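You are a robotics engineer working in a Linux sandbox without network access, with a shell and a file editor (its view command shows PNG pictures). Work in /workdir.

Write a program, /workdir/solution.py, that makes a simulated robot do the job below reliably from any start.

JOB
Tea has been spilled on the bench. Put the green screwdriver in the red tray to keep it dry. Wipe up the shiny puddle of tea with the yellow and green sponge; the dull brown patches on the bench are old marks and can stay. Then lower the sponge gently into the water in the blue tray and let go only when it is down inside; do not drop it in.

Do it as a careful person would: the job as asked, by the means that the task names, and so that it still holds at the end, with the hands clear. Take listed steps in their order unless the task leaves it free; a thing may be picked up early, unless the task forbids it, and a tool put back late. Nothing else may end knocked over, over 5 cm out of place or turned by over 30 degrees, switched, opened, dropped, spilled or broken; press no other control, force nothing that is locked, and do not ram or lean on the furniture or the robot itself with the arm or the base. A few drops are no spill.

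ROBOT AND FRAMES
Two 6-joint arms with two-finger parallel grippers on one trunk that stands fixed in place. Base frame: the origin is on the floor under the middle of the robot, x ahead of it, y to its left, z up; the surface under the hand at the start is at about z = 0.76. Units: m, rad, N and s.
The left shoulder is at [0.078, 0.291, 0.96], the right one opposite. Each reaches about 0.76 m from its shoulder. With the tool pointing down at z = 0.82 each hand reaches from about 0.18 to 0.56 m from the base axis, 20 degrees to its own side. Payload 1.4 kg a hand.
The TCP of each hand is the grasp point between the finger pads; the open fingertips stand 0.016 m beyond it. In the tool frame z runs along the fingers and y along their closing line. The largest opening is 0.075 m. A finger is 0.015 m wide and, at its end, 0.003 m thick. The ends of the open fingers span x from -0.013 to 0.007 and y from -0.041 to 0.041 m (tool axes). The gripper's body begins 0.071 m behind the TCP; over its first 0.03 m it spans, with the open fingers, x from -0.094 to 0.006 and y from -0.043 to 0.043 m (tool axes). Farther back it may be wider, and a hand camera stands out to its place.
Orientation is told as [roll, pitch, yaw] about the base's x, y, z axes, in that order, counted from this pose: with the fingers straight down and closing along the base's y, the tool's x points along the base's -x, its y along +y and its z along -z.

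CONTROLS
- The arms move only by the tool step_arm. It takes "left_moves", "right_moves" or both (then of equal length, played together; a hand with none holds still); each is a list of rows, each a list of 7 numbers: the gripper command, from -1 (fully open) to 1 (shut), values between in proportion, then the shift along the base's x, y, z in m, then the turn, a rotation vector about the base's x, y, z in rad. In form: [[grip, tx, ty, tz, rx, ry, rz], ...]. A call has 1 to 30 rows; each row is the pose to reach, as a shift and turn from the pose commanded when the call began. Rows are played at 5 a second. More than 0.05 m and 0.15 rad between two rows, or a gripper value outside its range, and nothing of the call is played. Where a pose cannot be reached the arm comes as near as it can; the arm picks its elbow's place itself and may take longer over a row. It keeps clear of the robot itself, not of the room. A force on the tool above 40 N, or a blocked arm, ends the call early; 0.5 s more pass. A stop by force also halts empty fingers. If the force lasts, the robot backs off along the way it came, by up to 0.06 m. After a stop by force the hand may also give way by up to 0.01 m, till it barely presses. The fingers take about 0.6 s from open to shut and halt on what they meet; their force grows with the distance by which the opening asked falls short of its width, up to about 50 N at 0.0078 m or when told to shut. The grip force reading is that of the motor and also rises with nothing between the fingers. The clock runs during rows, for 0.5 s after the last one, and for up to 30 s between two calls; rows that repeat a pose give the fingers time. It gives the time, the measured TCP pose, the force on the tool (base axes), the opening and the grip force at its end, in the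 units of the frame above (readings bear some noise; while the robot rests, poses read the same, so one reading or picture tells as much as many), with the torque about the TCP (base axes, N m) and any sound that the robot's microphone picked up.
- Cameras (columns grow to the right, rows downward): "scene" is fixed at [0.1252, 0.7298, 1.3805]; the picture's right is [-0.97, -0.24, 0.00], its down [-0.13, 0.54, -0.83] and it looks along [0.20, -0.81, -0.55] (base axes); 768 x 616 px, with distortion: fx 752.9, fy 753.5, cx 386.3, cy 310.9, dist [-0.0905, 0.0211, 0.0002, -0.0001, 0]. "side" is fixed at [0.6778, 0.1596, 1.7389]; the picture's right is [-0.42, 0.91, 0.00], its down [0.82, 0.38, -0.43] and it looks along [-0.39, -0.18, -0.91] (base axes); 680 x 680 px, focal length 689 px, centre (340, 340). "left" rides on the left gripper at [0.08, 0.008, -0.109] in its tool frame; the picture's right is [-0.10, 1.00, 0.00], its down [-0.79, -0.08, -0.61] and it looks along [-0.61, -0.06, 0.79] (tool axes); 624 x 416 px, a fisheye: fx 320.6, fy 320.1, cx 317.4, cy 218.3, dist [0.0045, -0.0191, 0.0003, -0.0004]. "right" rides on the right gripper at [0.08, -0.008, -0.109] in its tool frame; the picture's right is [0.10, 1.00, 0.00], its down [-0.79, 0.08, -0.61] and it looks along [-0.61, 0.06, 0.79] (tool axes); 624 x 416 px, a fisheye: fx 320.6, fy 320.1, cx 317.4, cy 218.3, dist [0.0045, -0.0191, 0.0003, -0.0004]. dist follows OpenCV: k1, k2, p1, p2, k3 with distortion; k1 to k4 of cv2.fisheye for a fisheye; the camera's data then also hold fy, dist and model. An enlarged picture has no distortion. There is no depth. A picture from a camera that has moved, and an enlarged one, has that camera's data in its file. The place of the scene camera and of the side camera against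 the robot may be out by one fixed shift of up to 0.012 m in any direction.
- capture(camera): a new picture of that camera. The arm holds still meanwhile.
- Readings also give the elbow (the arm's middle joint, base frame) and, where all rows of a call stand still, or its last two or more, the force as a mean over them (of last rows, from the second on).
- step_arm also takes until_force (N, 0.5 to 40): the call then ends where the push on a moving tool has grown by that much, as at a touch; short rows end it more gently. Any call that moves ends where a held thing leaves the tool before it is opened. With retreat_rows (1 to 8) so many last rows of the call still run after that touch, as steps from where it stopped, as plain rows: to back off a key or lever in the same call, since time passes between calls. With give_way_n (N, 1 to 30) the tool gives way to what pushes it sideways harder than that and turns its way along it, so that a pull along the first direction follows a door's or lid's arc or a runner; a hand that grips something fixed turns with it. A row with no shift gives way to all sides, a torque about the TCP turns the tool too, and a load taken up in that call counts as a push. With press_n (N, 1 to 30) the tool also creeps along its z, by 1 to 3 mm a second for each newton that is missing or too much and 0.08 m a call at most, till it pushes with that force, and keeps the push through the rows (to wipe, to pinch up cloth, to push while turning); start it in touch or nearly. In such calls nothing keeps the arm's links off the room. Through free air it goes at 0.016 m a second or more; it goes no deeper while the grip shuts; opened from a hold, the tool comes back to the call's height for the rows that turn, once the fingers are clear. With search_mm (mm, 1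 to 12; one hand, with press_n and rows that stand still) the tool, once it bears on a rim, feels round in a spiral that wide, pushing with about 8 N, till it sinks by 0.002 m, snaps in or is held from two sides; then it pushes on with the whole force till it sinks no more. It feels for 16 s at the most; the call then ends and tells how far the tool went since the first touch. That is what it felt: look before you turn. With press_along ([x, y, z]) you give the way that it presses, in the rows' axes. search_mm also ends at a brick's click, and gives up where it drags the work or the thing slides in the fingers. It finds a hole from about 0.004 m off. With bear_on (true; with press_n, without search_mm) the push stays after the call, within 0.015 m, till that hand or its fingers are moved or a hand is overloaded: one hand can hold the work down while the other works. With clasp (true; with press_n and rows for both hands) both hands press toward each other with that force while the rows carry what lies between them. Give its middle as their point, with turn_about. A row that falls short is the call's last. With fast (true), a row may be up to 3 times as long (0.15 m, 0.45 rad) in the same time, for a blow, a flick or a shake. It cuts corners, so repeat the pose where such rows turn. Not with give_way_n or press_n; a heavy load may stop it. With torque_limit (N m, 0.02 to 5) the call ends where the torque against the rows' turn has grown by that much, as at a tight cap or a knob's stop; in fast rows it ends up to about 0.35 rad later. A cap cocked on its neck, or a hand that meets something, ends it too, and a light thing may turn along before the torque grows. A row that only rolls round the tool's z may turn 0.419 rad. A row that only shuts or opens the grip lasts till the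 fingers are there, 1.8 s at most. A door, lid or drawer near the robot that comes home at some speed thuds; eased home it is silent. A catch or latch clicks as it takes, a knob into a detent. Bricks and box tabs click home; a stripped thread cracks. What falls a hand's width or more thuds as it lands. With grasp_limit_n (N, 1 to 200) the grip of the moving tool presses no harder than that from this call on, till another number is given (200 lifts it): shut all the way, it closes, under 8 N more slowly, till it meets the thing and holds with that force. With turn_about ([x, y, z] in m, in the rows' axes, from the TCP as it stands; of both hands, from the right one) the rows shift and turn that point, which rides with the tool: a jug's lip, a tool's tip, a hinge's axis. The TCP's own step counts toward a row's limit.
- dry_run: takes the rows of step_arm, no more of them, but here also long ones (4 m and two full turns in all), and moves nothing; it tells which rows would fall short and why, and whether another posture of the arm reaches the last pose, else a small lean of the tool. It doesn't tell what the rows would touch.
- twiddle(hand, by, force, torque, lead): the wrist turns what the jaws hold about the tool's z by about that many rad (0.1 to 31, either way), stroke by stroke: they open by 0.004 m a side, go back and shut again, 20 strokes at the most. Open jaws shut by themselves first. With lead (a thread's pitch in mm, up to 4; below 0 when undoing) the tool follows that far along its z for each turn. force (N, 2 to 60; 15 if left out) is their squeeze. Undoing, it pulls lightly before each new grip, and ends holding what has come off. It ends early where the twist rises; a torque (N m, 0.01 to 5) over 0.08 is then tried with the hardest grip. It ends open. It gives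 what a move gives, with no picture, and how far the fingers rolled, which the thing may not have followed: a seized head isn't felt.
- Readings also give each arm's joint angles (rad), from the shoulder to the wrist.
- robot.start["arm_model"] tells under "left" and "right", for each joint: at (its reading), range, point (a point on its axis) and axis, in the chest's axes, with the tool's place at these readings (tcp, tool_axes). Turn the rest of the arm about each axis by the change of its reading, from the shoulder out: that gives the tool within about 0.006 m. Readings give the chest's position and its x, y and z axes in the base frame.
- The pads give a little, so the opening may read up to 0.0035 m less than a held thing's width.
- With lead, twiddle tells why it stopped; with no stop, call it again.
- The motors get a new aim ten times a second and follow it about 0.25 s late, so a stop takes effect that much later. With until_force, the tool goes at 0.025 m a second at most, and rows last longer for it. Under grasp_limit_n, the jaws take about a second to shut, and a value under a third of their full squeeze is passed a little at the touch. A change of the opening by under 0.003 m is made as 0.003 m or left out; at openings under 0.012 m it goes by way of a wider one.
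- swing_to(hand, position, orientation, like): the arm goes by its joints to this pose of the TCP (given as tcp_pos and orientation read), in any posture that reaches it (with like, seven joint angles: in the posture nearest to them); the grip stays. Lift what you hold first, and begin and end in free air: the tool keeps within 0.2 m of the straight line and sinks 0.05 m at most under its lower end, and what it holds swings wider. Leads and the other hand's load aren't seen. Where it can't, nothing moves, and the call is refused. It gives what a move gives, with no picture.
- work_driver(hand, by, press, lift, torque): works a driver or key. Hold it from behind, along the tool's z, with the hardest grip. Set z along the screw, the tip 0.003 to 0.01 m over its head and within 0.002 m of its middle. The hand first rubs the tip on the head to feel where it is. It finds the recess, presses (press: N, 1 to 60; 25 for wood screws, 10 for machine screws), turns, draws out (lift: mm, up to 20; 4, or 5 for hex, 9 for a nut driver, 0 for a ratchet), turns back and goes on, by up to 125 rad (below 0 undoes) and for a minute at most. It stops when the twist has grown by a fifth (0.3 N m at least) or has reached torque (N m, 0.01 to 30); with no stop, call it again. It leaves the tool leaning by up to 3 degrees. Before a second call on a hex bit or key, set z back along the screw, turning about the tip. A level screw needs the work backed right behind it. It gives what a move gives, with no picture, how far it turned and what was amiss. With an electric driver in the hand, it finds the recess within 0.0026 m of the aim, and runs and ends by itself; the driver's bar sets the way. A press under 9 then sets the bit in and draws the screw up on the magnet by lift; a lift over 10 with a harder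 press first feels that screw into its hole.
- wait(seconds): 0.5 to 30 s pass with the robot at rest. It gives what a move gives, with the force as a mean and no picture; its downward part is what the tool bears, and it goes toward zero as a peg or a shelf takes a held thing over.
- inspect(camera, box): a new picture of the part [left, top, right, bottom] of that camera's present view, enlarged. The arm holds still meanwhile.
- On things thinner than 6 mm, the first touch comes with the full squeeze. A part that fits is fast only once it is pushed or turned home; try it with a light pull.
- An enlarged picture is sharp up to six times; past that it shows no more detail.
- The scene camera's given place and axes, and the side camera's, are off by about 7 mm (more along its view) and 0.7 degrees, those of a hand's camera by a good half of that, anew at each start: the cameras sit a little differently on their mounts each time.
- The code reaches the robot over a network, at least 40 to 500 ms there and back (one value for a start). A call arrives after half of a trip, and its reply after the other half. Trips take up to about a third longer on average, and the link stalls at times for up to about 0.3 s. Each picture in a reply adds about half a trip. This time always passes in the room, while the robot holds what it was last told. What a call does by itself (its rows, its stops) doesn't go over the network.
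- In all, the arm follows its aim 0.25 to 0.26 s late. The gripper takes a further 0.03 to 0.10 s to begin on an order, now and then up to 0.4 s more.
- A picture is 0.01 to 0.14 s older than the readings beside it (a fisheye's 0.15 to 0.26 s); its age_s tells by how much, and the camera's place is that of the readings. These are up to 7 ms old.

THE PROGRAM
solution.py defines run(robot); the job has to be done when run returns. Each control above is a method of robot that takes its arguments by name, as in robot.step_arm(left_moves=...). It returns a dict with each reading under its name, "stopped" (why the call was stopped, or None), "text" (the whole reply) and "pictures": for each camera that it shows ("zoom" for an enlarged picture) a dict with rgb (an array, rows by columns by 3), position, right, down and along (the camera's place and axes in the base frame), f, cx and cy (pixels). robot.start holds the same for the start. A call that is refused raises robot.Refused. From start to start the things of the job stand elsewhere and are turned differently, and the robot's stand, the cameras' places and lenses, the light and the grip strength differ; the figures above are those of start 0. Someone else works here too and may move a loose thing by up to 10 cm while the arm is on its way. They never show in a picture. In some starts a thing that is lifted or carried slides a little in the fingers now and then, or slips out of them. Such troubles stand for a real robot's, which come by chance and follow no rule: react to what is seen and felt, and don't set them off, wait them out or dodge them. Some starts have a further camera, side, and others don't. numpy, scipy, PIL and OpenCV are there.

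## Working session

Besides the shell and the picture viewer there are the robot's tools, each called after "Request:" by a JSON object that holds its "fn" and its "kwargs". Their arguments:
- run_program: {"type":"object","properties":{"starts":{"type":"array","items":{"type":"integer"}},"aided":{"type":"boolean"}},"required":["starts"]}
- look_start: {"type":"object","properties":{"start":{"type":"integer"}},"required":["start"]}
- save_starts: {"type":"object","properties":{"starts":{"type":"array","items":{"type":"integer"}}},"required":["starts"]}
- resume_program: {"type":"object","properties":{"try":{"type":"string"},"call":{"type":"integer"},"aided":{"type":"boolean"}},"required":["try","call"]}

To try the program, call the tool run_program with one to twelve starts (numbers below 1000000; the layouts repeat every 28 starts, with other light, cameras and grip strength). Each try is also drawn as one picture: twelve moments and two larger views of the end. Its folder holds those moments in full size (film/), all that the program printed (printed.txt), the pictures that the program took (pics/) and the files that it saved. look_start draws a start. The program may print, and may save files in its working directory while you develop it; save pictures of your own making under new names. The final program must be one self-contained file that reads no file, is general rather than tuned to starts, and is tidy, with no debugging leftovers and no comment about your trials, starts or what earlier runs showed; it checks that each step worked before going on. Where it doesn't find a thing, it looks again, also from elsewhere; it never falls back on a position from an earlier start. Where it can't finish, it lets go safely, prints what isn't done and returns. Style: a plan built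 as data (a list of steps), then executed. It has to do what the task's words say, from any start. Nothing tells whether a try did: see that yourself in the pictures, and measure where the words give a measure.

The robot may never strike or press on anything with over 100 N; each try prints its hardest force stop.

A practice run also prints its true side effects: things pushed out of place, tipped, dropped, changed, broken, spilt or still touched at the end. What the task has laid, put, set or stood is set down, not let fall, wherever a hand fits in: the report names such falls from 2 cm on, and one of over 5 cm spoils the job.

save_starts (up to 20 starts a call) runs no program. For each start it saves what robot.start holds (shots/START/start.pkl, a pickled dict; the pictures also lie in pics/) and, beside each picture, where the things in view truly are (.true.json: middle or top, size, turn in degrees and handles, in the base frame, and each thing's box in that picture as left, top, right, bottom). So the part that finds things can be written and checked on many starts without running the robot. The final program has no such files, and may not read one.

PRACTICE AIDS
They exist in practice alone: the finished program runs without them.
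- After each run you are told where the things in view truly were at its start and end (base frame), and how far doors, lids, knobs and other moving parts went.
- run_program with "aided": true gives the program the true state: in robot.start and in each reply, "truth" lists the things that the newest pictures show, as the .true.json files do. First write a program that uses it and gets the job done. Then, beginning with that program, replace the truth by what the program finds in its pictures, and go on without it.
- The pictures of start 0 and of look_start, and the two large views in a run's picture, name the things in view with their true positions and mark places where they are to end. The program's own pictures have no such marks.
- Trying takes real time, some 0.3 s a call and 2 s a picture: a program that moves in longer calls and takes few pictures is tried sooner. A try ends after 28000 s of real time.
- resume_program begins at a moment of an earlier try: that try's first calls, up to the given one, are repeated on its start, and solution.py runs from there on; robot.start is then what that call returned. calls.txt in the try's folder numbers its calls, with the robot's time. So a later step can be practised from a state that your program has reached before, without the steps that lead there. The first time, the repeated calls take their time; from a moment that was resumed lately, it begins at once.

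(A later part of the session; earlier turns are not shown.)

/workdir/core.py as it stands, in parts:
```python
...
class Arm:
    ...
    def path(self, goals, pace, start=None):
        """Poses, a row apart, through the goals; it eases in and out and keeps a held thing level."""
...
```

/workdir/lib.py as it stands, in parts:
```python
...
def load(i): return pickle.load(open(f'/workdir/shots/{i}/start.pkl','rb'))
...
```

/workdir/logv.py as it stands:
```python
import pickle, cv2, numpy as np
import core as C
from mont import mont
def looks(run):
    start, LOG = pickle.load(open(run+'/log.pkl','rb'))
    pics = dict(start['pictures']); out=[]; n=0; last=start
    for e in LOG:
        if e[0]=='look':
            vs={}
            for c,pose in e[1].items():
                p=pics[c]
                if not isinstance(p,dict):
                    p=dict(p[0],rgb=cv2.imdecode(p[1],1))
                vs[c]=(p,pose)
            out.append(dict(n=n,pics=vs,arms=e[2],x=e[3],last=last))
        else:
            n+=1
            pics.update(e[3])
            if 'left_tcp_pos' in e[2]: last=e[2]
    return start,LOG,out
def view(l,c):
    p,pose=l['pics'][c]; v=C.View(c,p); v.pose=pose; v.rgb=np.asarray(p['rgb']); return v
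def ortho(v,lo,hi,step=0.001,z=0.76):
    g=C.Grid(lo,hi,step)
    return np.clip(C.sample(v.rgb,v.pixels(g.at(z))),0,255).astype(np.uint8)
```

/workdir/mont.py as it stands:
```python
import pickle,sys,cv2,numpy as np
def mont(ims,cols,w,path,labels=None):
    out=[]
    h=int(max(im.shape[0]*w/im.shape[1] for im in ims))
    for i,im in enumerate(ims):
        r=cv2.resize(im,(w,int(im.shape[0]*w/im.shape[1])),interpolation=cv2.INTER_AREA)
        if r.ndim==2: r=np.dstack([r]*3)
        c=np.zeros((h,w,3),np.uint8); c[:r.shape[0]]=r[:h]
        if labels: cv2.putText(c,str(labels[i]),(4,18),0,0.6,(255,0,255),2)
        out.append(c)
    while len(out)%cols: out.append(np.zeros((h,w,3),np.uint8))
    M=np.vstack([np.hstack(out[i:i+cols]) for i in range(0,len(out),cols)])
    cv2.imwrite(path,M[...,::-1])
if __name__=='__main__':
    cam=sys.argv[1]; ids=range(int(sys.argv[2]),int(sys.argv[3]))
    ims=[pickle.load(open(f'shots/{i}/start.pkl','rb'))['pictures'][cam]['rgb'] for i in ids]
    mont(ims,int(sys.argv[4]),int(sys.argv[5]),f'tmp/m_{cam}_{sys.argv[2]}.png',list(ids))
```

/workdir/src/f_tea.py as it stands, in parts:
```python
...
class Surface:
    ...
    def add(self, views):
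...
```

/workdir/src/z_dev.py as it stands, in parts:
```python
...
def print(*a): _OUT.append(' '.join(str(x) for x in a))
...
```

View /workdir/tmp/m1.png

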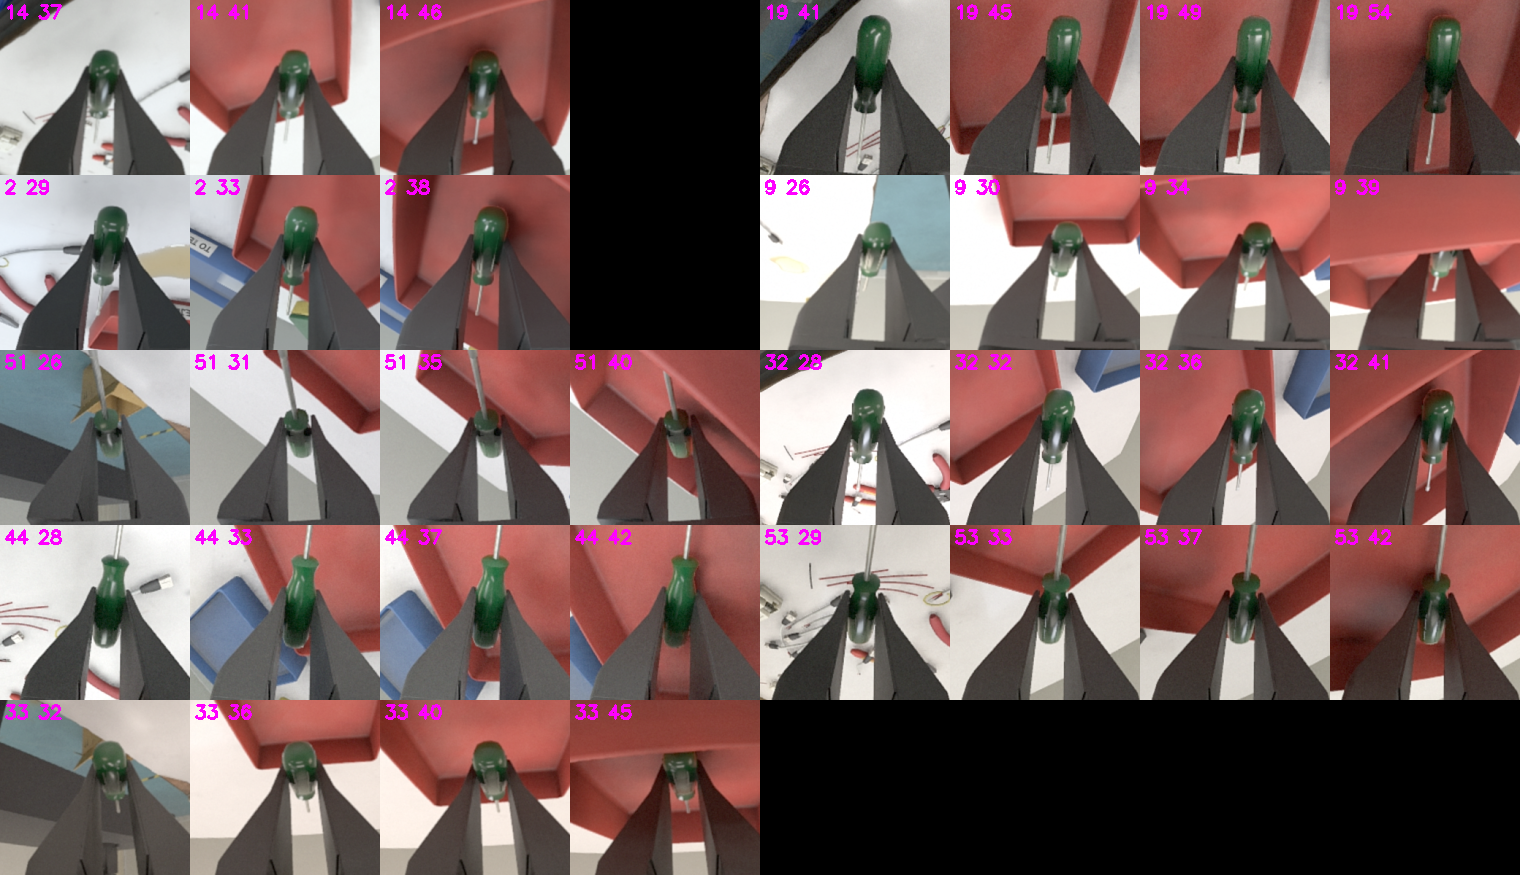

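Request:
{"fn": "run_program", "kwargs": {"starts": [9,53,57,34,35,36,38,40], "aided": true}}

```text
start 9: the program ran to its end; ended at 168 s after 121 calls; force stops 0; side effects: none; picture: runs/013_start9/film.png
truly, at the start (base frame, m): terminal screwdriver middle [0.312, -0.235, 0.768], turned 90.0 degrees; tray reject top [0.64, -0.01, 0.763], turned 0.0 degrees; sponge middle [0.393, 0.234, 0.776]; TO TEST tray middle [0.706, 0.192, 0.78], turned 162.0 degrees; lead plug middle [0.428, -0.131, 0.764], turned to 0.0 degrees (shut 0.0, open 75.0); lead cable middle [0.441, -0.182, 0.763], turned to -0.0 degrees (shut 0.0, open 75.0); output lead middle [0.458, -0.217, 0.763], turned -141.0 degrees; rubber band middle [0.471, -0.229, 0.761], turned -90.0 degrees; wire offcut middle [0.44, -0.277, 0.761], turned -90.0 degrees; wire offcut middle [0.429, -0.291, 0.761], turned -90.0 degrees; wire offcut middle [0.452, -0.276, 0.761], turned -90.0 degrees; wire offcut middle [0.417, -0.312, 0.761], turned -90.0 degrees; lead plug middle [0.465, -0.301, 0.764], turned to -0.1 degrees (shut 0.0, open 75.0); crimping pliers middle [0.567, -0.17, 0.766], turned 12.0 degrees; lead plug middle [0.451, -0.337, 0.764], turned to -0.1 degrees (shut 0.0, open 75.0); crimping pliers handle middle [0.571, -0.198, 0.766], turned to 0.0 degrees (shut 0.0, open 32.0)
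truly, at the end (base frame, m): terminal screwdriver middle [0.665, -0.004, 0.772], turned 1.0 degrees; tray reject top [0.639, -0.012, 0.763], turned 0.0 degrees; sponge middle [0.695, 0.196, 0.78]; TO TEST tray middle [0.706, 0.192, 0.78], turned 162.0 degrees; wire offcut middle [0.417, -0.312, 0.761], turned -90.0 degrees; wire offcut middle [0.429, -0.291, 0.761], turned -90.0 degrees; wire offcut middle [0.44, -0.277, 0.761], turned -90.0 degrees; lead plug middle [0.451, -0.337, 0.764], turned to -0.1 degrees (shut 0.0, open 75.0); wired led driver middle [0.334, -0.499, 0.77], turned 15.0 degrees; wire offcut middle [0.452, -0.276, 0.761], turned -90.0 degrees; wired led driver middle [0.369, -0.488, 0.77], turned 16.0 degrees; lead plug middle [0.465, -0.301, 0.764], turned to -0.1 degrees (shut 0.0, open 75.0); wired led driver middle [0.405, -0.477, 0.77], turned 16.0 degrees; terminal release button middle [0.332, -0.523, 0.779], slid to -0.0 (shut 0.0, open 0.002); terminal release button middle [0.368, -0.513, 0.779], slid to -0.0 (shut 0.0, open 0.002); wired led driver middle [0.436, -0.456, 0.77], turned 16.0 degrees
truly, parts that move: lead plug turns from 0 (shut) to 75 (open) degrees: 0 at the start, 0 to 0 on the way, 0 at the end; lead cable turns from 0 (shut) to 75 (open) degrees: -0 at the start, -0.1 to -0 on the way, -0.1 at the end; lead plug turns from 0 (shut) to 75 (open) degrees: -0.1 at the start, -0.1 to -0.1 on the way, -0.1 at the end; lead plug turns from 0 (shut) to 75 (open) degrees: -0.1 at the start, -0.1 to -0.1 on the way, -0.1 at the end; crimping pliers handle turns from 0 (shut) to 32 (open) degrees: 0 at the start, 0 to 0 on the way, 0 at the end; lead cable turns from 0 (shut) to 75 (open) degrees: -0.1 at the start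, -0.1 to -0.1 on the way, -0.1 at the end; lead cable turns from 0 (shut) to 75 (open) degrees: -0.1 at the start, -0.1 to -0.1 on the way, -0.1 at the end; lead cable turns from 0 (shut) to 75 (open) degrees: -0 at the start, -0 to -0 on the way, -0 at the end
tea left cm2 0.0 t [168.2]

start 53: the program ran to its end; ended at 218 s after 119 calls; force stops 0; side effects: none; picture: runs/013_start53/film.png
truly, at the start (base frame, m): terminal screwdriver middle [0.298, -0.223, 0.768], turned 161.0 degrees; tray reject top [0.576, 0.032, 0.763], turned -172.0 degrees; sponge middle [0.35, 0.279, 0.776]; TO TEST tray middle [0.524, 0.261, 0.78], turned -72.0 degrees; lead plug middle [0.378, -0.081, 0.764], turned to 0.0 degrees (shut 0.0, open 75.0); lead cable middle [0.391, -0.132, 0.763], turned to -0.0 degrees (shut 0.0, open 75.0); output lead middle [0.408, -0.167, 0.763], turned -141.0 degrees; rubber band middle [0.421, -0.179, 0.761], turned -90.0 degrees; wire offcut middle [0.39, -0.227, 0.761], turned -90.0 degrees; wire offcut middle [0.402, -0.226, 0.761], turned -90.0 degrees; wire offcut middle [0.379, -0.241, 0.761], turned -90.0 degrees; wire offcut middle [0.367, -0.262, 0.761], turned -90.0 degrees; crimping pliers middle [0.517, -0.12, 0.766], turned 12.0 degrees; lead plug middle [0.415, -0.251, 0.764], turned to -0.1 degrees (shut 0.0, open 75.0); crimping pliers handle middle [0.521, -0.148, 0.766], turned to 0.0 degrees (shut 0.0, open 32.0); lead plug middle [0.401, -0.287, 0.764], turned to -0.1 degrees (shut 0.0, open 75.0)
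truly, at the end (base frame, m): terminal screwdriver middle [0.556, 0.056, 0.772], turned 157.0 degrees; tray reject top [0.57, 0.03, 0.763], turned -172.0 degrees; sponge middle [0.518, 0.285, 0.78]; TO TEST tray middle [0.524, 0.261, 0.78], turned -72.0 degrees; wire offcut middle [0.36, -0.306, 0.761], turned -90.0 degrees; wired led driver middle [0.319, -0.438, 0.77], turned 16.0 degrees; wired led driver middle [0.355, -0.427, 0.77], turned 16.0 degrees; wired led driver middle [0.284, -0.449, 0.77], turned 15.0 degrees; terminal release button middle [0.318, -0.463, 0.779], slid to -0.0 (shut 0.0, open 0.002); terminal release button middle [0.354, -0.452, 0.779], slid to -0.0 (shut 0.0, open 0.002); wired led driver middle [0.386, -0.406, 0.77], turned 16.0 degrees; terminal release button middle [0.385, -0.431, 0.779], slid to -0.0 (shut 0.0, open 0.002); terminal release button middle [0.282, -0.473, 0.779], slid to -0.0 (shut 0.0, open 0.002); wire offcut middle [0.367, -0.262, 0.761], turned -90.0 degrees; lead plug middle [0.401, -0.287, 0.764], turned to -0.1 degrees (shut 0.0, open 75.0); lead cable middle [0.423, -0.335, 0.763], turned to -0.1 degrees (shut 0.0, open 75.0)
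truly, parts that move: lead plug turns from 0 (shut) to 75 (open) degrees: 0 at the start, 0 to 0 on the way, 0 at the end; lead cable turns from 0 (shut) to 75 (open) degrees: -0 at the start, -0.1 to -0 on the way, -0.1 at the end; lead plug turns from 0 (shut) to 75 (open) degrees: -0.1 at the start, -0.1 to -0.1 on the way, -0.1 at the end; crimping pliers handle turns from 0 (shut) to 32 (open) degrees: 0 at the start, 0 to 0 on the way, 0 at the end; lead plug turns from 0 (shut) to 75 (open) degrees: -0.1 at the start, -0.1 to -0.1 on the way, -0.1 at the end; terminal release button slides from 0 (shut) to 2 (open) mm: -0 at the start, -0 to -0 on the way, -0 at the end; lead plug turns from 0 (shut) to 75 (open) degrees: -0.1 at the start, -0.1 to 0 on the way, -0.1 at the end; lead cable turns from 0 (shut) to 75 (open) degrees: -0 at the start, -0 to -0 on the way, -0 at the end
tea left cm2 0.0 t [214.5]

start 57: the program ran to its end; ended at 185 s after 119 calls; force stops 0; side effects: none; picture: runs/013_start57/film.png
truly, at the start (base frame, m): terminal screwdriver middle [0.311, -0.23, 0.768], turned 78.0 degrees; tray reject top [0.617, -0.061, 0.763], turned -177.0 degrees; sponge middle [0.432, 0.088, 0.776]; TO TEST tray middle [0.604, 0.133, 0.78], turned -14.0 degrees; lead plug middle [0.378, -0.181, 0.764], turned to 0.0 degrees (shut 0.0, open 75.0); lead cable middle [0.391, -0.232, 0.763], turned to -0.0 degrees (shut 0.0, open 75.0); output lead middle [0.408, -0.267, 0.763], turned -141.0 degrees; rubber band middle [0.421, -0.279, 0.761], turned -90.0 degrees; wire offcut middle [0.39, -0.327, 0.761], turned -90.0 degrees; crimping pliers middle [0.517, -0.22, 0.766], turned 12.0 degrees; wire offcut middle [0.402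, -0.326, 0.761], turned -90.0 degrees; wire offcut middle [0.379, -0.341, 0.761], turned -90.0 degrees; crimping pliers handle middle [0.521, -0.248, 0.766], turned to 0.0 degrees (shut 0.0, open 32.0); wire offcut middle [0.367, -0.362, 0.761], turned -90.0 degrees; lead plug middle [0.415, -0.351, 0.764], turned to -0.1 degrees (shut 0.0, open 75.0); lead plug middle [0.401, -0.387, 0.764], turned to -0.1 degrees (shut 0.0, open 75.0)
truly, at the end (base frame, m): terminal screwdriver middle [0.636, -0.039, 0.772], turned 4.0 degrees; tray reject top [0.617, -0.065, 0.763], turned -176.0 degrees; sponge middle [0.592, 0.139, 0.78]; TO TEST tray middle [0.604, 0.133, 0.78], turned -14.0 degrees; wire offcut middle [0.367, -0.362, 0.761], turned -90.0 degrees; wire offcut middle [0.379, -0.341, 0.761], turned -90.0 degrees; wire offcut middle [0.39, -0.327, 0.761], turned -90.0 degrees; wire offcut middle [0.36, -0.406, 0.761], turned -90.0 degrees; wire offcut middle [0.402, -0.326, 0.761], turned -90.0 degrees; lead plug middle [0.401, -0.387, 0.764], turned to -0.1 degrees (shut 0.0, open 75.0); lead plug middle [0.415, -0.351, 0.764], turned to -0.1 degrees (shut 0.0, open 75.0); output lead middle [0.408, -0.267, 0.763], turned -141.0 degrees; lead cable middle [0.391, -0.232, 0.763], turned to -0.0 degrees (shut 0.0, open 75.0); rubber band middle [0.421, -0.279, 0.761], turned -90.0 degrees; lead cable middle [0.428, -0.402, 0.763], turned to -0.1 degrees (shut 0.0, open 75.0); lead plug middle [0.378, -0.181, 0.764], turned to 0.0 degrees (shut 0.0, open 75.0)
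truly, parts that move: lead plug turns from 0 (shut) to 75 (open) degrees: 0 at the start, 0 to 0 on the way, 0 at the end; lead cable turns from 0 (shut) to 75 (open) degrees: -0 at the start, -0 to -0 on the way, -0 at the end; crimping pliers handle turns from 0 (shut) to 32 (open) degrees: 0 at the start, 0 to 0 on the way, 0 at the end; lead plug turns from 0 (shut) to 75 (open) degrees: -0.1 at the start, -0.1 to -0.1 on the way, -0.1 at the end; lead plug turns from 0 (shut) to 75 (open) degrees: -0.1 at the start, -0.1 to -0.1 on the way, -0.1 at the end; lead cable turns from 0 (shut) to 75 (open) degrees: -0 at the start, -0 to -0 on the way, -0 at the end; lead cable turns from 0 (shut) to 75 (open) degrees: -0.1 at the start, -0.1 to -0.1 on the way, -0.1 at the end; lead cable turns from 0 (shut) to 75 (open) degrees: -0.1 at the start, -0.1 to -0.1 on the way, -0.1 at the end
tea left cm2 0.0 t [183.1]

start 34: the program ran to its end; ended at 180 s after 125 calls; force stops 0; side effects: none; picture: runs/013_start34/film.png
truly, at the start (base frame, m): terminal screwdriver middle [0.321, -0.294, 0.768], turned -94.0 degrees; tray reject top [0.59, -0.01, 0.763], turned 0.0 degrees; sponge middle [0.355, 0.11, 0.776]; TO TEST tray middle [0.593, 0.171, 0.78], turned -2.0 degrees; lead plug middle [0.378, -0.131, 0.764], turned to 0.0 degrees (shut 0.0, open 75.0); lead cable middle [0.391, -0.182, 0.763], turned to -0.0 degrees (shut 0.0, open 75.0); output lead middle [0.408, -0.217, 0.763], turned -141.0 degrees; rubber band middle [0.421, -0.229, 0.761], turned -90.0 degrees; wire offcut middle [0.39, -0.277, 0.761], turned -90.0 degrees; wire offcut middle [0.402, -0.276, 0.761], turned -90.0 degrees; wire offcut middle [0.379,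 -0.291, 0.761], turned -90.0 degrees; wire offcut middle [0.367, -0.312, 0.761], turned -90.0 degrees; crimping pliers middle [0.517, -0.17, 0.766], turned 12.0 degrees; lead plug middle [0.415, -0.301, 0.764], turned to -0.1 degrees (shut 0.0, open 75.0); crimping pliers handle middle [0.521, -0.198, 0.766], turned to 0.0 degrees (shut 0.0, open 32.0); lead plug middle [0.401, -0.337, 0.764], turned to -0.1 degrees (shut 0.0, open 75.0)
truly, at the end (base frame, m): terminal screwdriver middle [0.603, 0.004, 0.772], turned -13.0 degrees; tray reject top [0.589, -0.012, 0.763], turned 0.0 degrees; sponge middle [0.589, 0.172, 0.78]; TO TEST tray middle [0.593, 0.171, 0.78], turned -2.0 degrees; wire offcut middle [0.367, -0.312, 0.761], turned -90.0 degrees; wire offcut middle [0.36, -0.356, 0.761], turned -90.0 degrees; wire offcut middle [0.379, -0.291, 0.761], turned -90.0 degrees; lead plug middle [0.401, -0.337, 0.764], turned to -0.1 degrees (shut 0.0, open 75.0); wire offcut middle [0.39, -0.277, 0.761], turned -90.0 degrees; wire offcut middle [0.402, -0.276, 0.761], turned -90.0 degrees; lead plug middle [0.415, -0.301, 0.764], turned to -0.1 degrees (shut 0.0, open 75.0); lead cable middle [0.428, -0.352, 0.763], turned to -0.1 degrees (shut 0.0, open 75.0); lead cable middle [0.423, -0.385, 0.763], turned to -0.1 degrees (shut 0.0, open 75.0); wired led driver middle [0.386, -0.456, 0.77], turned 16.0 degrees; output lead middle [0.408, -0.217, 0.763], turned -141.0 degrees; output lead middle [0.449, -0.347, 0.762], turned -10.0 degrees
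truly, parts that move: lead plug turns from 0 (shut) to 75 (open) degrees: 0 at the start, 0 to 0 on the way, 0 at the end; lead cable turns from 0 (shut) to 75 (open) degrees: -0 at the start, -0 to -0 on the way, -0 at the end; lead plug turns from 0 (shut) to 75 (open) degrees: -0.1 at the start, -0.1 to -0.1 on the way, -0.1 at the end; crimping pliers handle turns from 0 (shut) to 32 (open) degrees: 0 at the start, 0 to 0 on the way, 0 at the end; lead plug turns from 0 (shut) to 75 (open) degrees: -0.1 at the start, -0.1 to -0.1 on the way, -0.1 at the end; lead cable turns from 0 (shut) to 75 (open) degrees: -0.1 at the start, -0.1 to -0.1 on the way, -0.1 at the end; lead cable turns from 0 (shut) to 75 (open) degrees: -0.1 at the start, -0.1 to -0.1 on the way, -0.1 at the end; lead cable turns from 0 (shut) to 75 (open) degrees: -0 at the start, -0 to -0 on the way, -0 at the end
tea left cm2 0.0 t [178.4]

start 35: the program ran to its end; ended at 151 s after 116 calls; force stops 0; side effects: none; picture: runs/013_start35/film.png
truly, at the start (base frame, m): terminal screwdriver middle [0.226, -0.077, 0.768], turned -117.0 degrees; tray reject top [0.54, 0.04, 0.763], turned 0.0 degrees; sponge middle [0.276, 0.308, 0.776]; TO TEST tray middle [0.543, 0.258, 0.78], turned -53.0 degrees; lead plug middle [0.328, -0.081, 0.764], turned to 0.0 degrees (shut 0.0, open 75.0); lead cable middle [0.341, -0.132, 0.763], turned to -0.0 degrees (shut 0.0, open 75.0); output lead middle [0.358, -0.167, 0.763], turned -141.0 degrees; rubber band middle [0.371, -0.179, 0.761], turned -90.0 degrees; wire offcut middle [0.34, -0.227, 0.761], turned -90.0 degrees; crimping pliers middle [0.467, -0.12, 0.766], turned 12.0 degrees; wire offcut middle [0.352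, -0.226, 0.761], turned -90.0 degrees; wire offcut middle [0.329, -0.241, 0.761], turned -90.0 degrees; crimping pliers handle middle [0.471, -0.148, 0.766], turned to 0.0 degrees (shut 0.0, open 32.0); lead plug middle [0.365, -0.251, 0.764], turned to -0.1 degrees (shut 0.0, open 75.0); wire offcut middle [0.317, -0.262, 0.761], turned -90.0 degrees; lead plug middle [0.351, -0.287, 0.764], turned to -0.1 degrees (shut 0.0, open 75.0)
truly, at the end (base frame, m): terminal screwdriver middle [0.554, 0.04, 0.772], turned 0.0 degrees; tray reject top [0.541, 0.042, 0.763], turned 0.0 degrees; sponge middle [0.532, 0.274, 0.78]; TO TEST tray middle [0.543, 0.258, 0.78], turned -53.0 degrees; wire offcut middle [0.31, -0.306, 0.761], turned -90.0 degrees; lead plug middle [0.351, -0.287, 0.764], turned to -0.1 degrees (shut 0.0, open 75.0); wire offcut middle [0.317, -0.262, 0.761], turned -90.0 degrees; wired led driver middle [0.336, -0.406, 0.77], turned 16.0 degrees; lead cable middle [0.373, -0.335, 0.763], turned to -0.1 degrees (shut 0.0, open 75.0); terminal release button middle [0.335, -0.431, 0.779], slid to -0.0 (shut 0.0, open 0.002); lead cable middle [0.378, -0.302, 0.763], turned to -0.1 degrees (shut 0.0, open 75.0); wired led driver middle [0.305, -0.427, 0.77], turned 16.0 degrees; wire offcut middle [0.329, -0.241, 0.761], turned -90.0 degrees; lead plug middle [0.375, -0.37, 0.764], turned to -0.0 degrees (shut 0.0, open 75.0); output lead middle [0.391, -0.339, 0.762], turned -153.0 degrees; lead plug middle [0.365, -0.251, 0.764], turned to -0.1 degrees (shut 0.0, open 75.0)
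truly, parts that move: lead plug turns from 0 (shut) to 75 (open) degrees: 0 at the start, 0 to 0 on the way, 0 at the end; lead cable turns from 0 (shut) to 75 (open) degrees: -0 at the start, -0 to -0 on the way, -0 at the end; crimping pliers handle turns from 0 (shut) to 32 (open) degrees: 0 at the start, 0 to 0 on the way, 0 at the end; lead plug turns from 0 (shut) to 75 (open) degrees: -0.1 at the start, -0.1 to -0.1 on the way, -0.1 at the end; lead plug turns from 0 (shut) to 75 (open) degrees: -0.1 at the start, -0.1 to -0.1 on the way, -0.1 at the end; lead cable turns from 0 (shut) to 75 (open) degrees: -0.1 at the start, -0.1 to -0.1 on the way, -0.1 at the end; lead cable turns from 0 (shut) to 75 (open) degrees: -0.1 at the start, -0.1 to -0.1 on the way, -0.1 at the end; lead plug turns from 0 (shut) to 75 (open) degrees: -0 at the start, -0 to -0 on the way, -0 at the end
tea left cm2 0.0 t [151.0]

start 36: the program ran to its end; ended at 178 s after 117 calls; force stops 0; side effects: none; picture: runs/013_start36/film.png
truly, at the start (base frame, m): terminal screwdriver middle [0.236, -0.152, 0.768], turned 81.0 degrees; tray reject top [0.54, -0.01, 0.763], turned 0.0 degrees; sponge middle [0.279, 0.245, 0.776]; TO TEST tray middle [0.471, 0.21, 0.78], turned -139.0 degrees; lead plug middle [0.328, -0.131, 0.764], turned to 0.0 degrees (shut 0.0, open 75.0); lead cable middle [0.341, -0.182, 0.763], turned to -0.0 degrees (shut 0.0, open 75.0); output lead middle [0.358, -0.217, 0.763], turned -141.0 degrees; rubber band middle [0.371, -0.229, 0.761], turned -90.0 degrees; crimping pliers middle [0.467, -0.17, 0.766], turned 12.0 degrees; wire offcut middle [0.34, -0.277, 0.761], turned -90.0 degrees; wire offcut middle [0.352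, -0.276, 0.761], turned -90.0 degrees; crimping pliers handle middle [0.471, -0.198, 0.766], turned to 0.0 degrees (shut 0.0, open 32.0); wire offcut middle [0.329, -0.291, 0.761], turned -90.0 degrees; lead plug middle [0.365, -0.301, 0.764], turned to -0.1 degrees (shut 0.0, open 75.0); wire offcut middle [0.317, -0.312, 0.761], turned -90.0 degrees; REJECT tray middle [0.54, -0.01, 0.78], turned 0.0 degrees
truly, at the end (base frame, m): terminal screwdriver middle [0.513, 0.0, 0.772], turned 136.0 degrees; tray reject top [0.54, -0.012, 0.763], turned 0.0 degrees; sponge middle [0.465, 0.206, 0.78]; TO TEST tray middle [0.471, 0.21, 0.78], turned -139.0 degrees; wire offcut middle [0.317, -0.312, 0.761], turned -90.0 degrees; wire offcut middle [0.31, -0.356, 0.761], turned -90.0 degrees; lead plug middle [0.351, -0.337, 0.764], turned to -0.1 degrees (shut 0.0, open 75.0); wire offcut middle [0.329, -0.291, 0.761], turned -90.0 degrees; lead plug middle [0.365, -0.301, 0.764], turned to -0.1 degrees (shut 0.0, open 75.0); wire offcut middle [0.34, -0.277, 0.761], turned -90.0 degrees; wire offcut middle [0.352, -0.276, 0.761], turned -90.0 degrees; lead cable middle [0.378, -0.352, 0.763], turned to -0.1 degrees (shut 0.0, open 75.0); lead cable middle [0.373, -0.385, 0.763], turned to -0.1 degrees (shut 0.0, open 75.0); output lead middle [0.399, -0.347, 0.762], turned -10.0 degrees; output lead middle [0.391, -0.389, 0.762], turned -153.0 degrees; lead plug middle [0.375, -0.42, 0.764], turned to -0.0 degrees (shut 0.0, open 75.0)
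truly, parts that move: lead plug turns from 0 (shut) to 75 (open) degrees: 0 at the start, 0 to 0 on the way, 0 at the end; lead cable turns from 0 (shut) to 75 (open) degrees: -0 at the start, -0 to -0 on the way, -0 at the end; crimping pliers handle turns from 0 (shut) to 32 (open) degrees: 0 at the start, 0 to 0 on the way, 0 at the end; lead plug turns from 0 (shut) to 75 (open) degrees: -0.1 at the start, -0.1 to -0.1 on the way, -0.1 at the end; lead plug turns from 0 (shut) to 75 (open) degrees: -0.1 at the start, -0.1 to -0.1 on the way, -0.1 at the end; lead cable turns from 0 (shut) to 75 (open) degrees: -0.1 at the start, -0.1 to -0.1 on the way, -0.1 at the end; lead cable turns from 0 (shut) to 75 (open) degrees: -0.1 at the start, -0.1 to -0.1 on the way, -0.1 at the end; lead plug turns from 0 (shut) to 75 (open) degrees: -0 at the start, -0 to -0 on the way, -0 at the end
tea left cm2 0.0 t [176.6]

start 38: the program ran to its end; ended at 180 s after 131 calls; force stops 0; side effects: none; picture: runs/013_start38/film.png
truly, at the start (base frame, m): terminal screwdriver middle [0.277, -0.232, 0.768], turned -63.0 degrees; tray reject top [0.59, -0.01, 0.763], turned 0.0 degrees; sponge middle [0.36, 0.258, 0.776]; TO TEST tray middle [0.637, 0.207, 0.78], turned 58.0 degrees; lead plug middle [0.378, -0.131, 0.764], turned to 0.0 degrees (shut 0.0, open 75.0); lead cable middle [0.391, -0.182, 0.763], turned to -0.0 degrees (shut 0.0, open 75.0); output lead middle [0.408, -0.217, 0.763], turned -141.0 degrees; rubber band middle [0.421, -0.229, 0.761], turned -90.0 degrees; wire offcut middle [0.39, -0.277, 0.761], turned -90.0 degrees; wire offcut middle [0.402, -0.276, 0.761], turned -90.0 degrees; wire offcut middle [0.379, -0.291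, 0.761], turned -90.0 degrees; crimping pliers middle [0.517, -0.17, 0.766], turned 12.0 degrees; wire offcut middle [0.367, -0.312, 0.761], turned -90.0 degrees; lead plug middle [0.415, -0.301, 0.764], turned to -0.1 degrees (shut 0.0, open 75.0); crimping pliers handle middle [0.521, -0.198, 0.766], turned to 0.0 degrees (shut 0.0, open 32.0); lead plug middle [0.401, -0.337, 0.764], turned to -0.1 degrees (shut 0.0, open 75.0)
truly, at the end (base frame, m): terminal screwdriver middle [0.601, -0.001, 0.772], turned -14.0 degrees; tray reject top [0.59, -0.012, 0.763], turned 0.0 degrees; sponge middle [0.631, 0.191, 0.78]; TO TEST tray middle [0.637, 0.207, 0.78], turned 58.0 degrees; wire offcut middle [0.36, -0.356, 0.761], turned -90.0 degrees; wire offcut middle [0.367, -0.312, 0.761], turned -90.0 degrees; wire offcut middle [0.379, -0.291, 0.761], turned -90.0 degrees; lead plug middle [0.401, -0.337, 0.764], turned to -0.1 degrees (shut 0.0, open 75.0); wire offcut middle [0.39, -0.277, 0.761], turned -90.0 degrees; wire offcut middle [0.402, -0.276, 0.761], turned -90.0 degrees; lead plug middle [0.415, -0.301, 0.764], turned to -0.1 degrees (shut 0.0, open 75.0); lead cable middle [0.428, -0.352, 0.763], turned to -0.1 degrees (shut 0.0, open 75.0); lead cable middle [0.423, -0.385, 0.763], turned to -0.1 degrees (shut 0.0, open 75.0); wired led driver middle [0.386, -0.456, 0.77], turned 16.0 degrees; wired led driver middle [0.355, -0.477, 0.77], turned 16.0 degrees; wired led driver middle [0.319, -0.488, 0.77], turned 16.0 degrees
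truly, parts that move: lead plug turns from 0 (shut) to 75 (open) degrees: 0 at the start, 0 to 0 on the way, 0 at the end; lead cable turns from 0 (shut) to 75 (open) degrees: -0 at the start, -0 to -0 on the way, -0 at the end; lead plug turns from 0 (shut) to 75 (open) degrees: -0.1 at the start, -0.1 to -0.1 on the way, -0.1 at the end; crimping pliers handle turns from 0 (shut) to 32 (open) degrees: 0 at the start, 0 to 0 on the way, 0 at the end; lead plug turns from 0 (shut) to 75 (open) degrees: -0.1 at the start, -0.1 to -0.1 on the way, -0.1 at the end; lead cable turns from 0 (shut) to 75 (open) degrees: -0.1 at the start, -0.1 to -0.1 on the way, -0.1 at the end; lead cable turns from 0 (shut) to 75 (open) degrees: -0.1 at the start, -0.1 to -0.1 on the way, -0.1 at the end; lead cable turns from 0 (shut) to 75 (open) degrees: -0 at the start, -0 to -0 on the way, -0 at the end
tea left cm2 0.0 t [179.2]

start 40: the program ran to its end; ended at 174 s after 120 calls; force stops 0; side effects: none; picture: runs/013_start40/film.png
truly, at the start (base frame, m): terminal screwdriver middle [0.26, -0.23, 0.768], turned -77.0 degrees; tray reject top [0.54, -0.01, 0.763], turned 0.0 degrees; sponge middle [0.352, 0.243, 0.776]; TO TEST tray middle [0.53, 0.225, 0.78], turned -165.0 degrees; lead plug middle [0.328, -0.131, 0.764], turned to 0.0 degrees (shut 0.0, open 75.0); lead cable middle [0.341, -0.182, 0.763], turned to -0.0 degrees (shut 0.0, open 75.0); output lead middle [0.358, -0.217, 0.763], turned -141.0 degrees; rubber band middle [0.371, -0.229, 0.761], turned -90.0 degrees; crimping pliers middle [0.467, -0.17, 0.766], turned 12.0 degrees; wire offcut middle [0.34, -0.277, 0.761], turned -90.0 degrees; wire offcut middle [0.352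, -0.276, 0.761], turned -90.0 degrees; crimping pliers handle middle [0.471, -0.198, 0.766], turned to 0.0 degrees (shut 0.0, open 32.0); wire offcut middle [0.329, -0.291, 0.761], turned -90.0 degrees; wire offcut middle [0.317, -0.312, 0.761], turned -90.0 degrees; lead plug middle [0.365, -0.301, 0.764], turned to -0.1 degrees (shut 0.0, open 75.0); REJECT tray middle [0.54, -0.01, 0.78], turned 0.0 degrees
truly, at the end (base frame, m): terminal screwdriver middle [0.546, 0.007, 0.772], turned 136.0 degrees; tray reject top [0.536, -0.013, 0.763], turned -1.0 degrees; sponge middle [0.524, 0.224, 0.78]; TO TEST tray middle [0.53, 0.225, 0.78], turned -165.0 degrees; wire offcut middle [0.317, -0.312, 0.761], turned -90.0 degrees; wire offcut middle [0.31, -0.356, 0.761], turned -90.0 degrees; wire offcut middle [0.329, -0.291, 0.761], turned -90.0 degrees; lead plug middle [0.351, -0.337, 0.764], turned to -0.1 degrees (shut 0.0, open 75.0); wire offcut middle [0.34, -0.277, 0.761], turned -90.0 degrees; lead plug middle [0.365, -0.301, 0.764], turned to -0.1 degrees (shut 0.0, open 75.0); wire offcut middle [0.352, -0.276, 0.761], turned -90.0 degrees; lead cable middle [0.378, -0.352, 0.763], turned to -0.1 degrees (shut 0.0, open 75.0); lead cable middle [0.373, -0.385, 0.763], turned to -0.1 degrees (shut 0.0, open 75.0); output lead middle [0.399, -0.347, 0.762], turned -10.0 degrees; output lead middle [0.391, -0.389, 0.762], turned -153.0 degrees; output lead middle [0.358, -0.217, 0.763], turned -141.0 degrees
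truly, parts that move: lead plug turns from 0 (shut) to 75 (open) degrees: 0 at the start, 0 to 0 on the way, 0 at the end; lead cable turns from 0 (shut) to 75 (open) degrees: -0 at the start, -0 to -0 on the way, -0 at the end; crimping pliers handle turns from 0 (shut) to 32 (open) degrees: 0 at the start, 0 to 0 on the way, 0 at the end; lead plug turns from 0 (shut) to 75 (open) degrees: -0.1 at the start, -0.1 to -0.1 on the way, -0.1 at the end; lead plug turns from 0 (shut) to 75 (open) degrees: -0.1 at the start, -0.1 to -0.1 on the way, -0.1 at the end; lead cable turns from 0 (shut) to 75 (open) degrees: -0.1 at the start, -0.1 to -0.1 on the way, -0.1 at the end; lead cable turns from 0 (shut) to 75 (open) degrees: -0.1 at the start, -0.1 to -0.1 on the way, -0.1 at the end; lead cable turns from 0 (shut) to 75 (open) degrees: -0 at the start, -0 to -0 on the way, -0 at the end
tea left cm2 0.0 t [172.7]
```

```bash
cd /workdir && cat > events.py <<'EOF'
import pickle, numpy as np, sys, glob
def events(run):
    s,L=pickle.load(open(run+'/log.pkl','rb')); n=0; out=[]; last={t['name']:t for t in s.get('truth') or []}; held=set(); gap=9; plug=None
    for t in s.get('truth') or []:
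        if t['name']=='lead plug' and (plug is None or t['centre'][1]>plug[1]): plug=np.array(t['centre'])
    for e in L:
        if e[0]=='look': continue
        n+=1
        if e[0]=='step_arm' and 'grasp_limit_n' in e[1]: held.add('sponge' if e[1]['grasp_limit_n']<20 else 'terminal screwdriver')
        for t in e[2].get('truth') or []:
            k=t['name']
            if k=='sponge' and plug is not None and t['centre'][2]<0.79:
                c=np.array(t['corners'])[:,:2]; p=np.vstack([np.linspace(a,b,20) for a,b in zip(c,np.roll(c,1,0))])
                gap=min(gap,np.linalg.norm(p-plug[:2],axis=1).min())
            if k in('tray reject','TO TEST tray','sponge','terminal screwdriver') and k not in held:
                p=np.array(t.get('top') or t['centre']); q=last.get(k)
                if q is not None and np.linalg.norm(p-np.array(q.get('top') or q['centre']))>0.012: out.append(f"#{n} {k[:8]} {((p-np.array(q.get('top') or q['centre']))*1000).round()}")
                last[k]=t
    return out,gap
if __name__=='__main__':
    for r in sorted(sum((glob.glob('runs/'+a) for a in sys.argv[1:]),[])):
        o,g=events(r); txt=open(r+'/dev.txt').read().split('\n')
        print(r[5:],f'plug gap {g*1000:.0f}',*o,'|',' '.join(l.replace(' ','').replace('.',',').replace('touch','t') for l in txt if l.startswith(('touch','lag'))))
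EOF
python3 events.py '009*' '012*' '013*' | cut -c1-200
cat > ends.py <<'EOF'
import sys,glob; sys.path.insert(0,'/workdir')
from logv import *
ims=[];lab=[]
for r in sorted(sum((glob.glob('runs/'+a) for a in sys.argv[1:]),[])):
    im=cv2.imread(r+'/film.png')[...,::-1]; ims.append(im[600:,70:570]); lab.append(r[9:])
mont(ims,4,390,'tmp/m1.png',lab)
EOF
ls runs/013_start38/film | tail -5; python3 ends.py '013*'
```

```text
009_start14 plug gap 61 #76 sponge [-3.  2. 56.] #81 sponge [  61. -146.   14.] #86 sponge [  0.  -2. -60.] #88 sponge [-21. -88.   0.] #89 sponge [35. 44.  0.] #90 sponge [-9. 38. 31.] #91 sponge [ 1
009_start19 plug gap 62 #12 terminal [-38.  34.   0.] #80 sponge [-2.  1. 58.] #85 sponge [  53. -150.    4.] #90 sponge [  1.  -2. -50.] #93 sponge [ -4. -96.   0.] #94 sponge [ 9. 43.  1.] #95 spong
009_start2 plug gap 9000 #69 sponge [-3.  1. 50.] #75 sponge [ -93. -153.   10.] #80 sponge [  1.  -1. -65.] #83 sponge [  5. -93.   0.] #84 sponge [ 6. 38.  0.] #85 sponge [-32.  60.  24.] #86 sponge
009_start9 plug gap 319 #36 tray rej [-15.  -9.   0.] | t[-1,-2,-5,]
012_start32 plug gap 64 #43 tray rej [-13.  -9.   0.] #72 sponge [-6.  0. 71.] #76 sponge [ -25. -136.   21.] #80 sponge [  2.   4. -38.] #81 sponge [  3.   0. -54.] #82 sponge [  8. -84.   0.] #83 sp
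012_start33 plug gap 51 #72 sponge [-4.  1. 79.] #76 sponge [ 19. -64.   8.] #80 sponge [  0.   1. -32.] #81 sponge [  1.   0. -49.] #84 sponge [   2. -101.    0.] #85 sponge [ 8. 46.  1.] #86 sponge 
012_start44 plug gap 62 #67 sponge [-3.  1. 80.] #71 sponge [  65. -156.    9.] #75 sponge [  0.  -2. -37.] #76 sponge [  0.  -2. -48.] #79 sponge [ -3. -92.   0.] #80 sponge [ 5. 43.  1.] #81 sponge 
012_start51 plug gap 60 #72 sponge [-4.  1. 78.] #76 sponge [  54. -201.    6.] #80 sponge [  3.  -4. -33.] #81 sponge [  3.  -2. -52.] #83 sponge [-21. -86.   0.] #84 sponge [44. 49.  0.] #85 sponge 
012_start53 plug gap 56 #67 sponge [-3.  1. 77.] #71 sponge [  23. -176.   11.] #75 sponge [ -5.   2. -36.] #76 sponge [  1.   0. -51.] #79 sponge [ 25. -91.   0.] #80 sponge [-3. 22.  3.] #81 sponge 
012_start9 plug gap 45 #70 sponge [-4.  2. 24.] #71 sponge [-3.  1. 55.] #76 sponge [  17. -180.   10.] #80 sponge [  5.  -7. -35.] #81 sponge [  1.  -1. -54.] #83 sponge [ 26. -90.   0.] #85 sponge [
013_start34 plug gap 51 | t[2,2,-7,] t[5,5,10,] t[4,-4,-2,] lag[-2,-13,] t[4,-5,-1,] lag[-2,-12,] t[8,1,-2,]
013_start35 plug gap 53 | t[-1,5,-4,] t[8,-2,5,] t[3,-3,-1,] lag[-1,-13,] t[4,-2,-1,] lag[-1,-11,] t[4,3,-3,]
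013_start36 plug gap 53 | t[0,-2,0,] t[4,2,3,] t[0,-3,-2,] lag[5,-12,] t[5,-4,-2,] lag[4,-12,] t[5,-0,-3,]
013_start38 plug gap 43 | t[3,2,-2,] t[7,3,6,] t[2,-5,-1,] lag[-3,-12,] t[5,-6,-2,] lag[-3,-12,] t[6,2,-6,]
013_start40 plug gap 47 | t[-1,0,-6,] t[10,4,7,] t[1,-3,-2,] lag[2,-12,] t[2,-5,-2,] lag[2,-11,] t[4,-1,-3,]
013_start53 plug gap 48 | t[-1,-0,-5,] t[10,9,6,] t[0,-1,-3,] lag[3,-12,] t[4,-2,-3,] lag[3,-12,] t[4,1,-5,]
013_start57 plug gap 55 | t[2,-0,-9,] t[9,6,10,] t[3,-5,-6,] lag[-7,-12,] t[1,-6,-6,] lag[-7,-9,] t[7,-1,-5,]
013_start9 plug gap 52 | t[-0,-2,-6,] t[7,3,6,] t[3,-4,-2,] lag[-2,-11,] t[4,-5,-2,] lag[-3,-11,] t[7,-1,-5,]
07_95s.png
08_117s.png
09_152s.png
10_161s.png
11_180s.png
```

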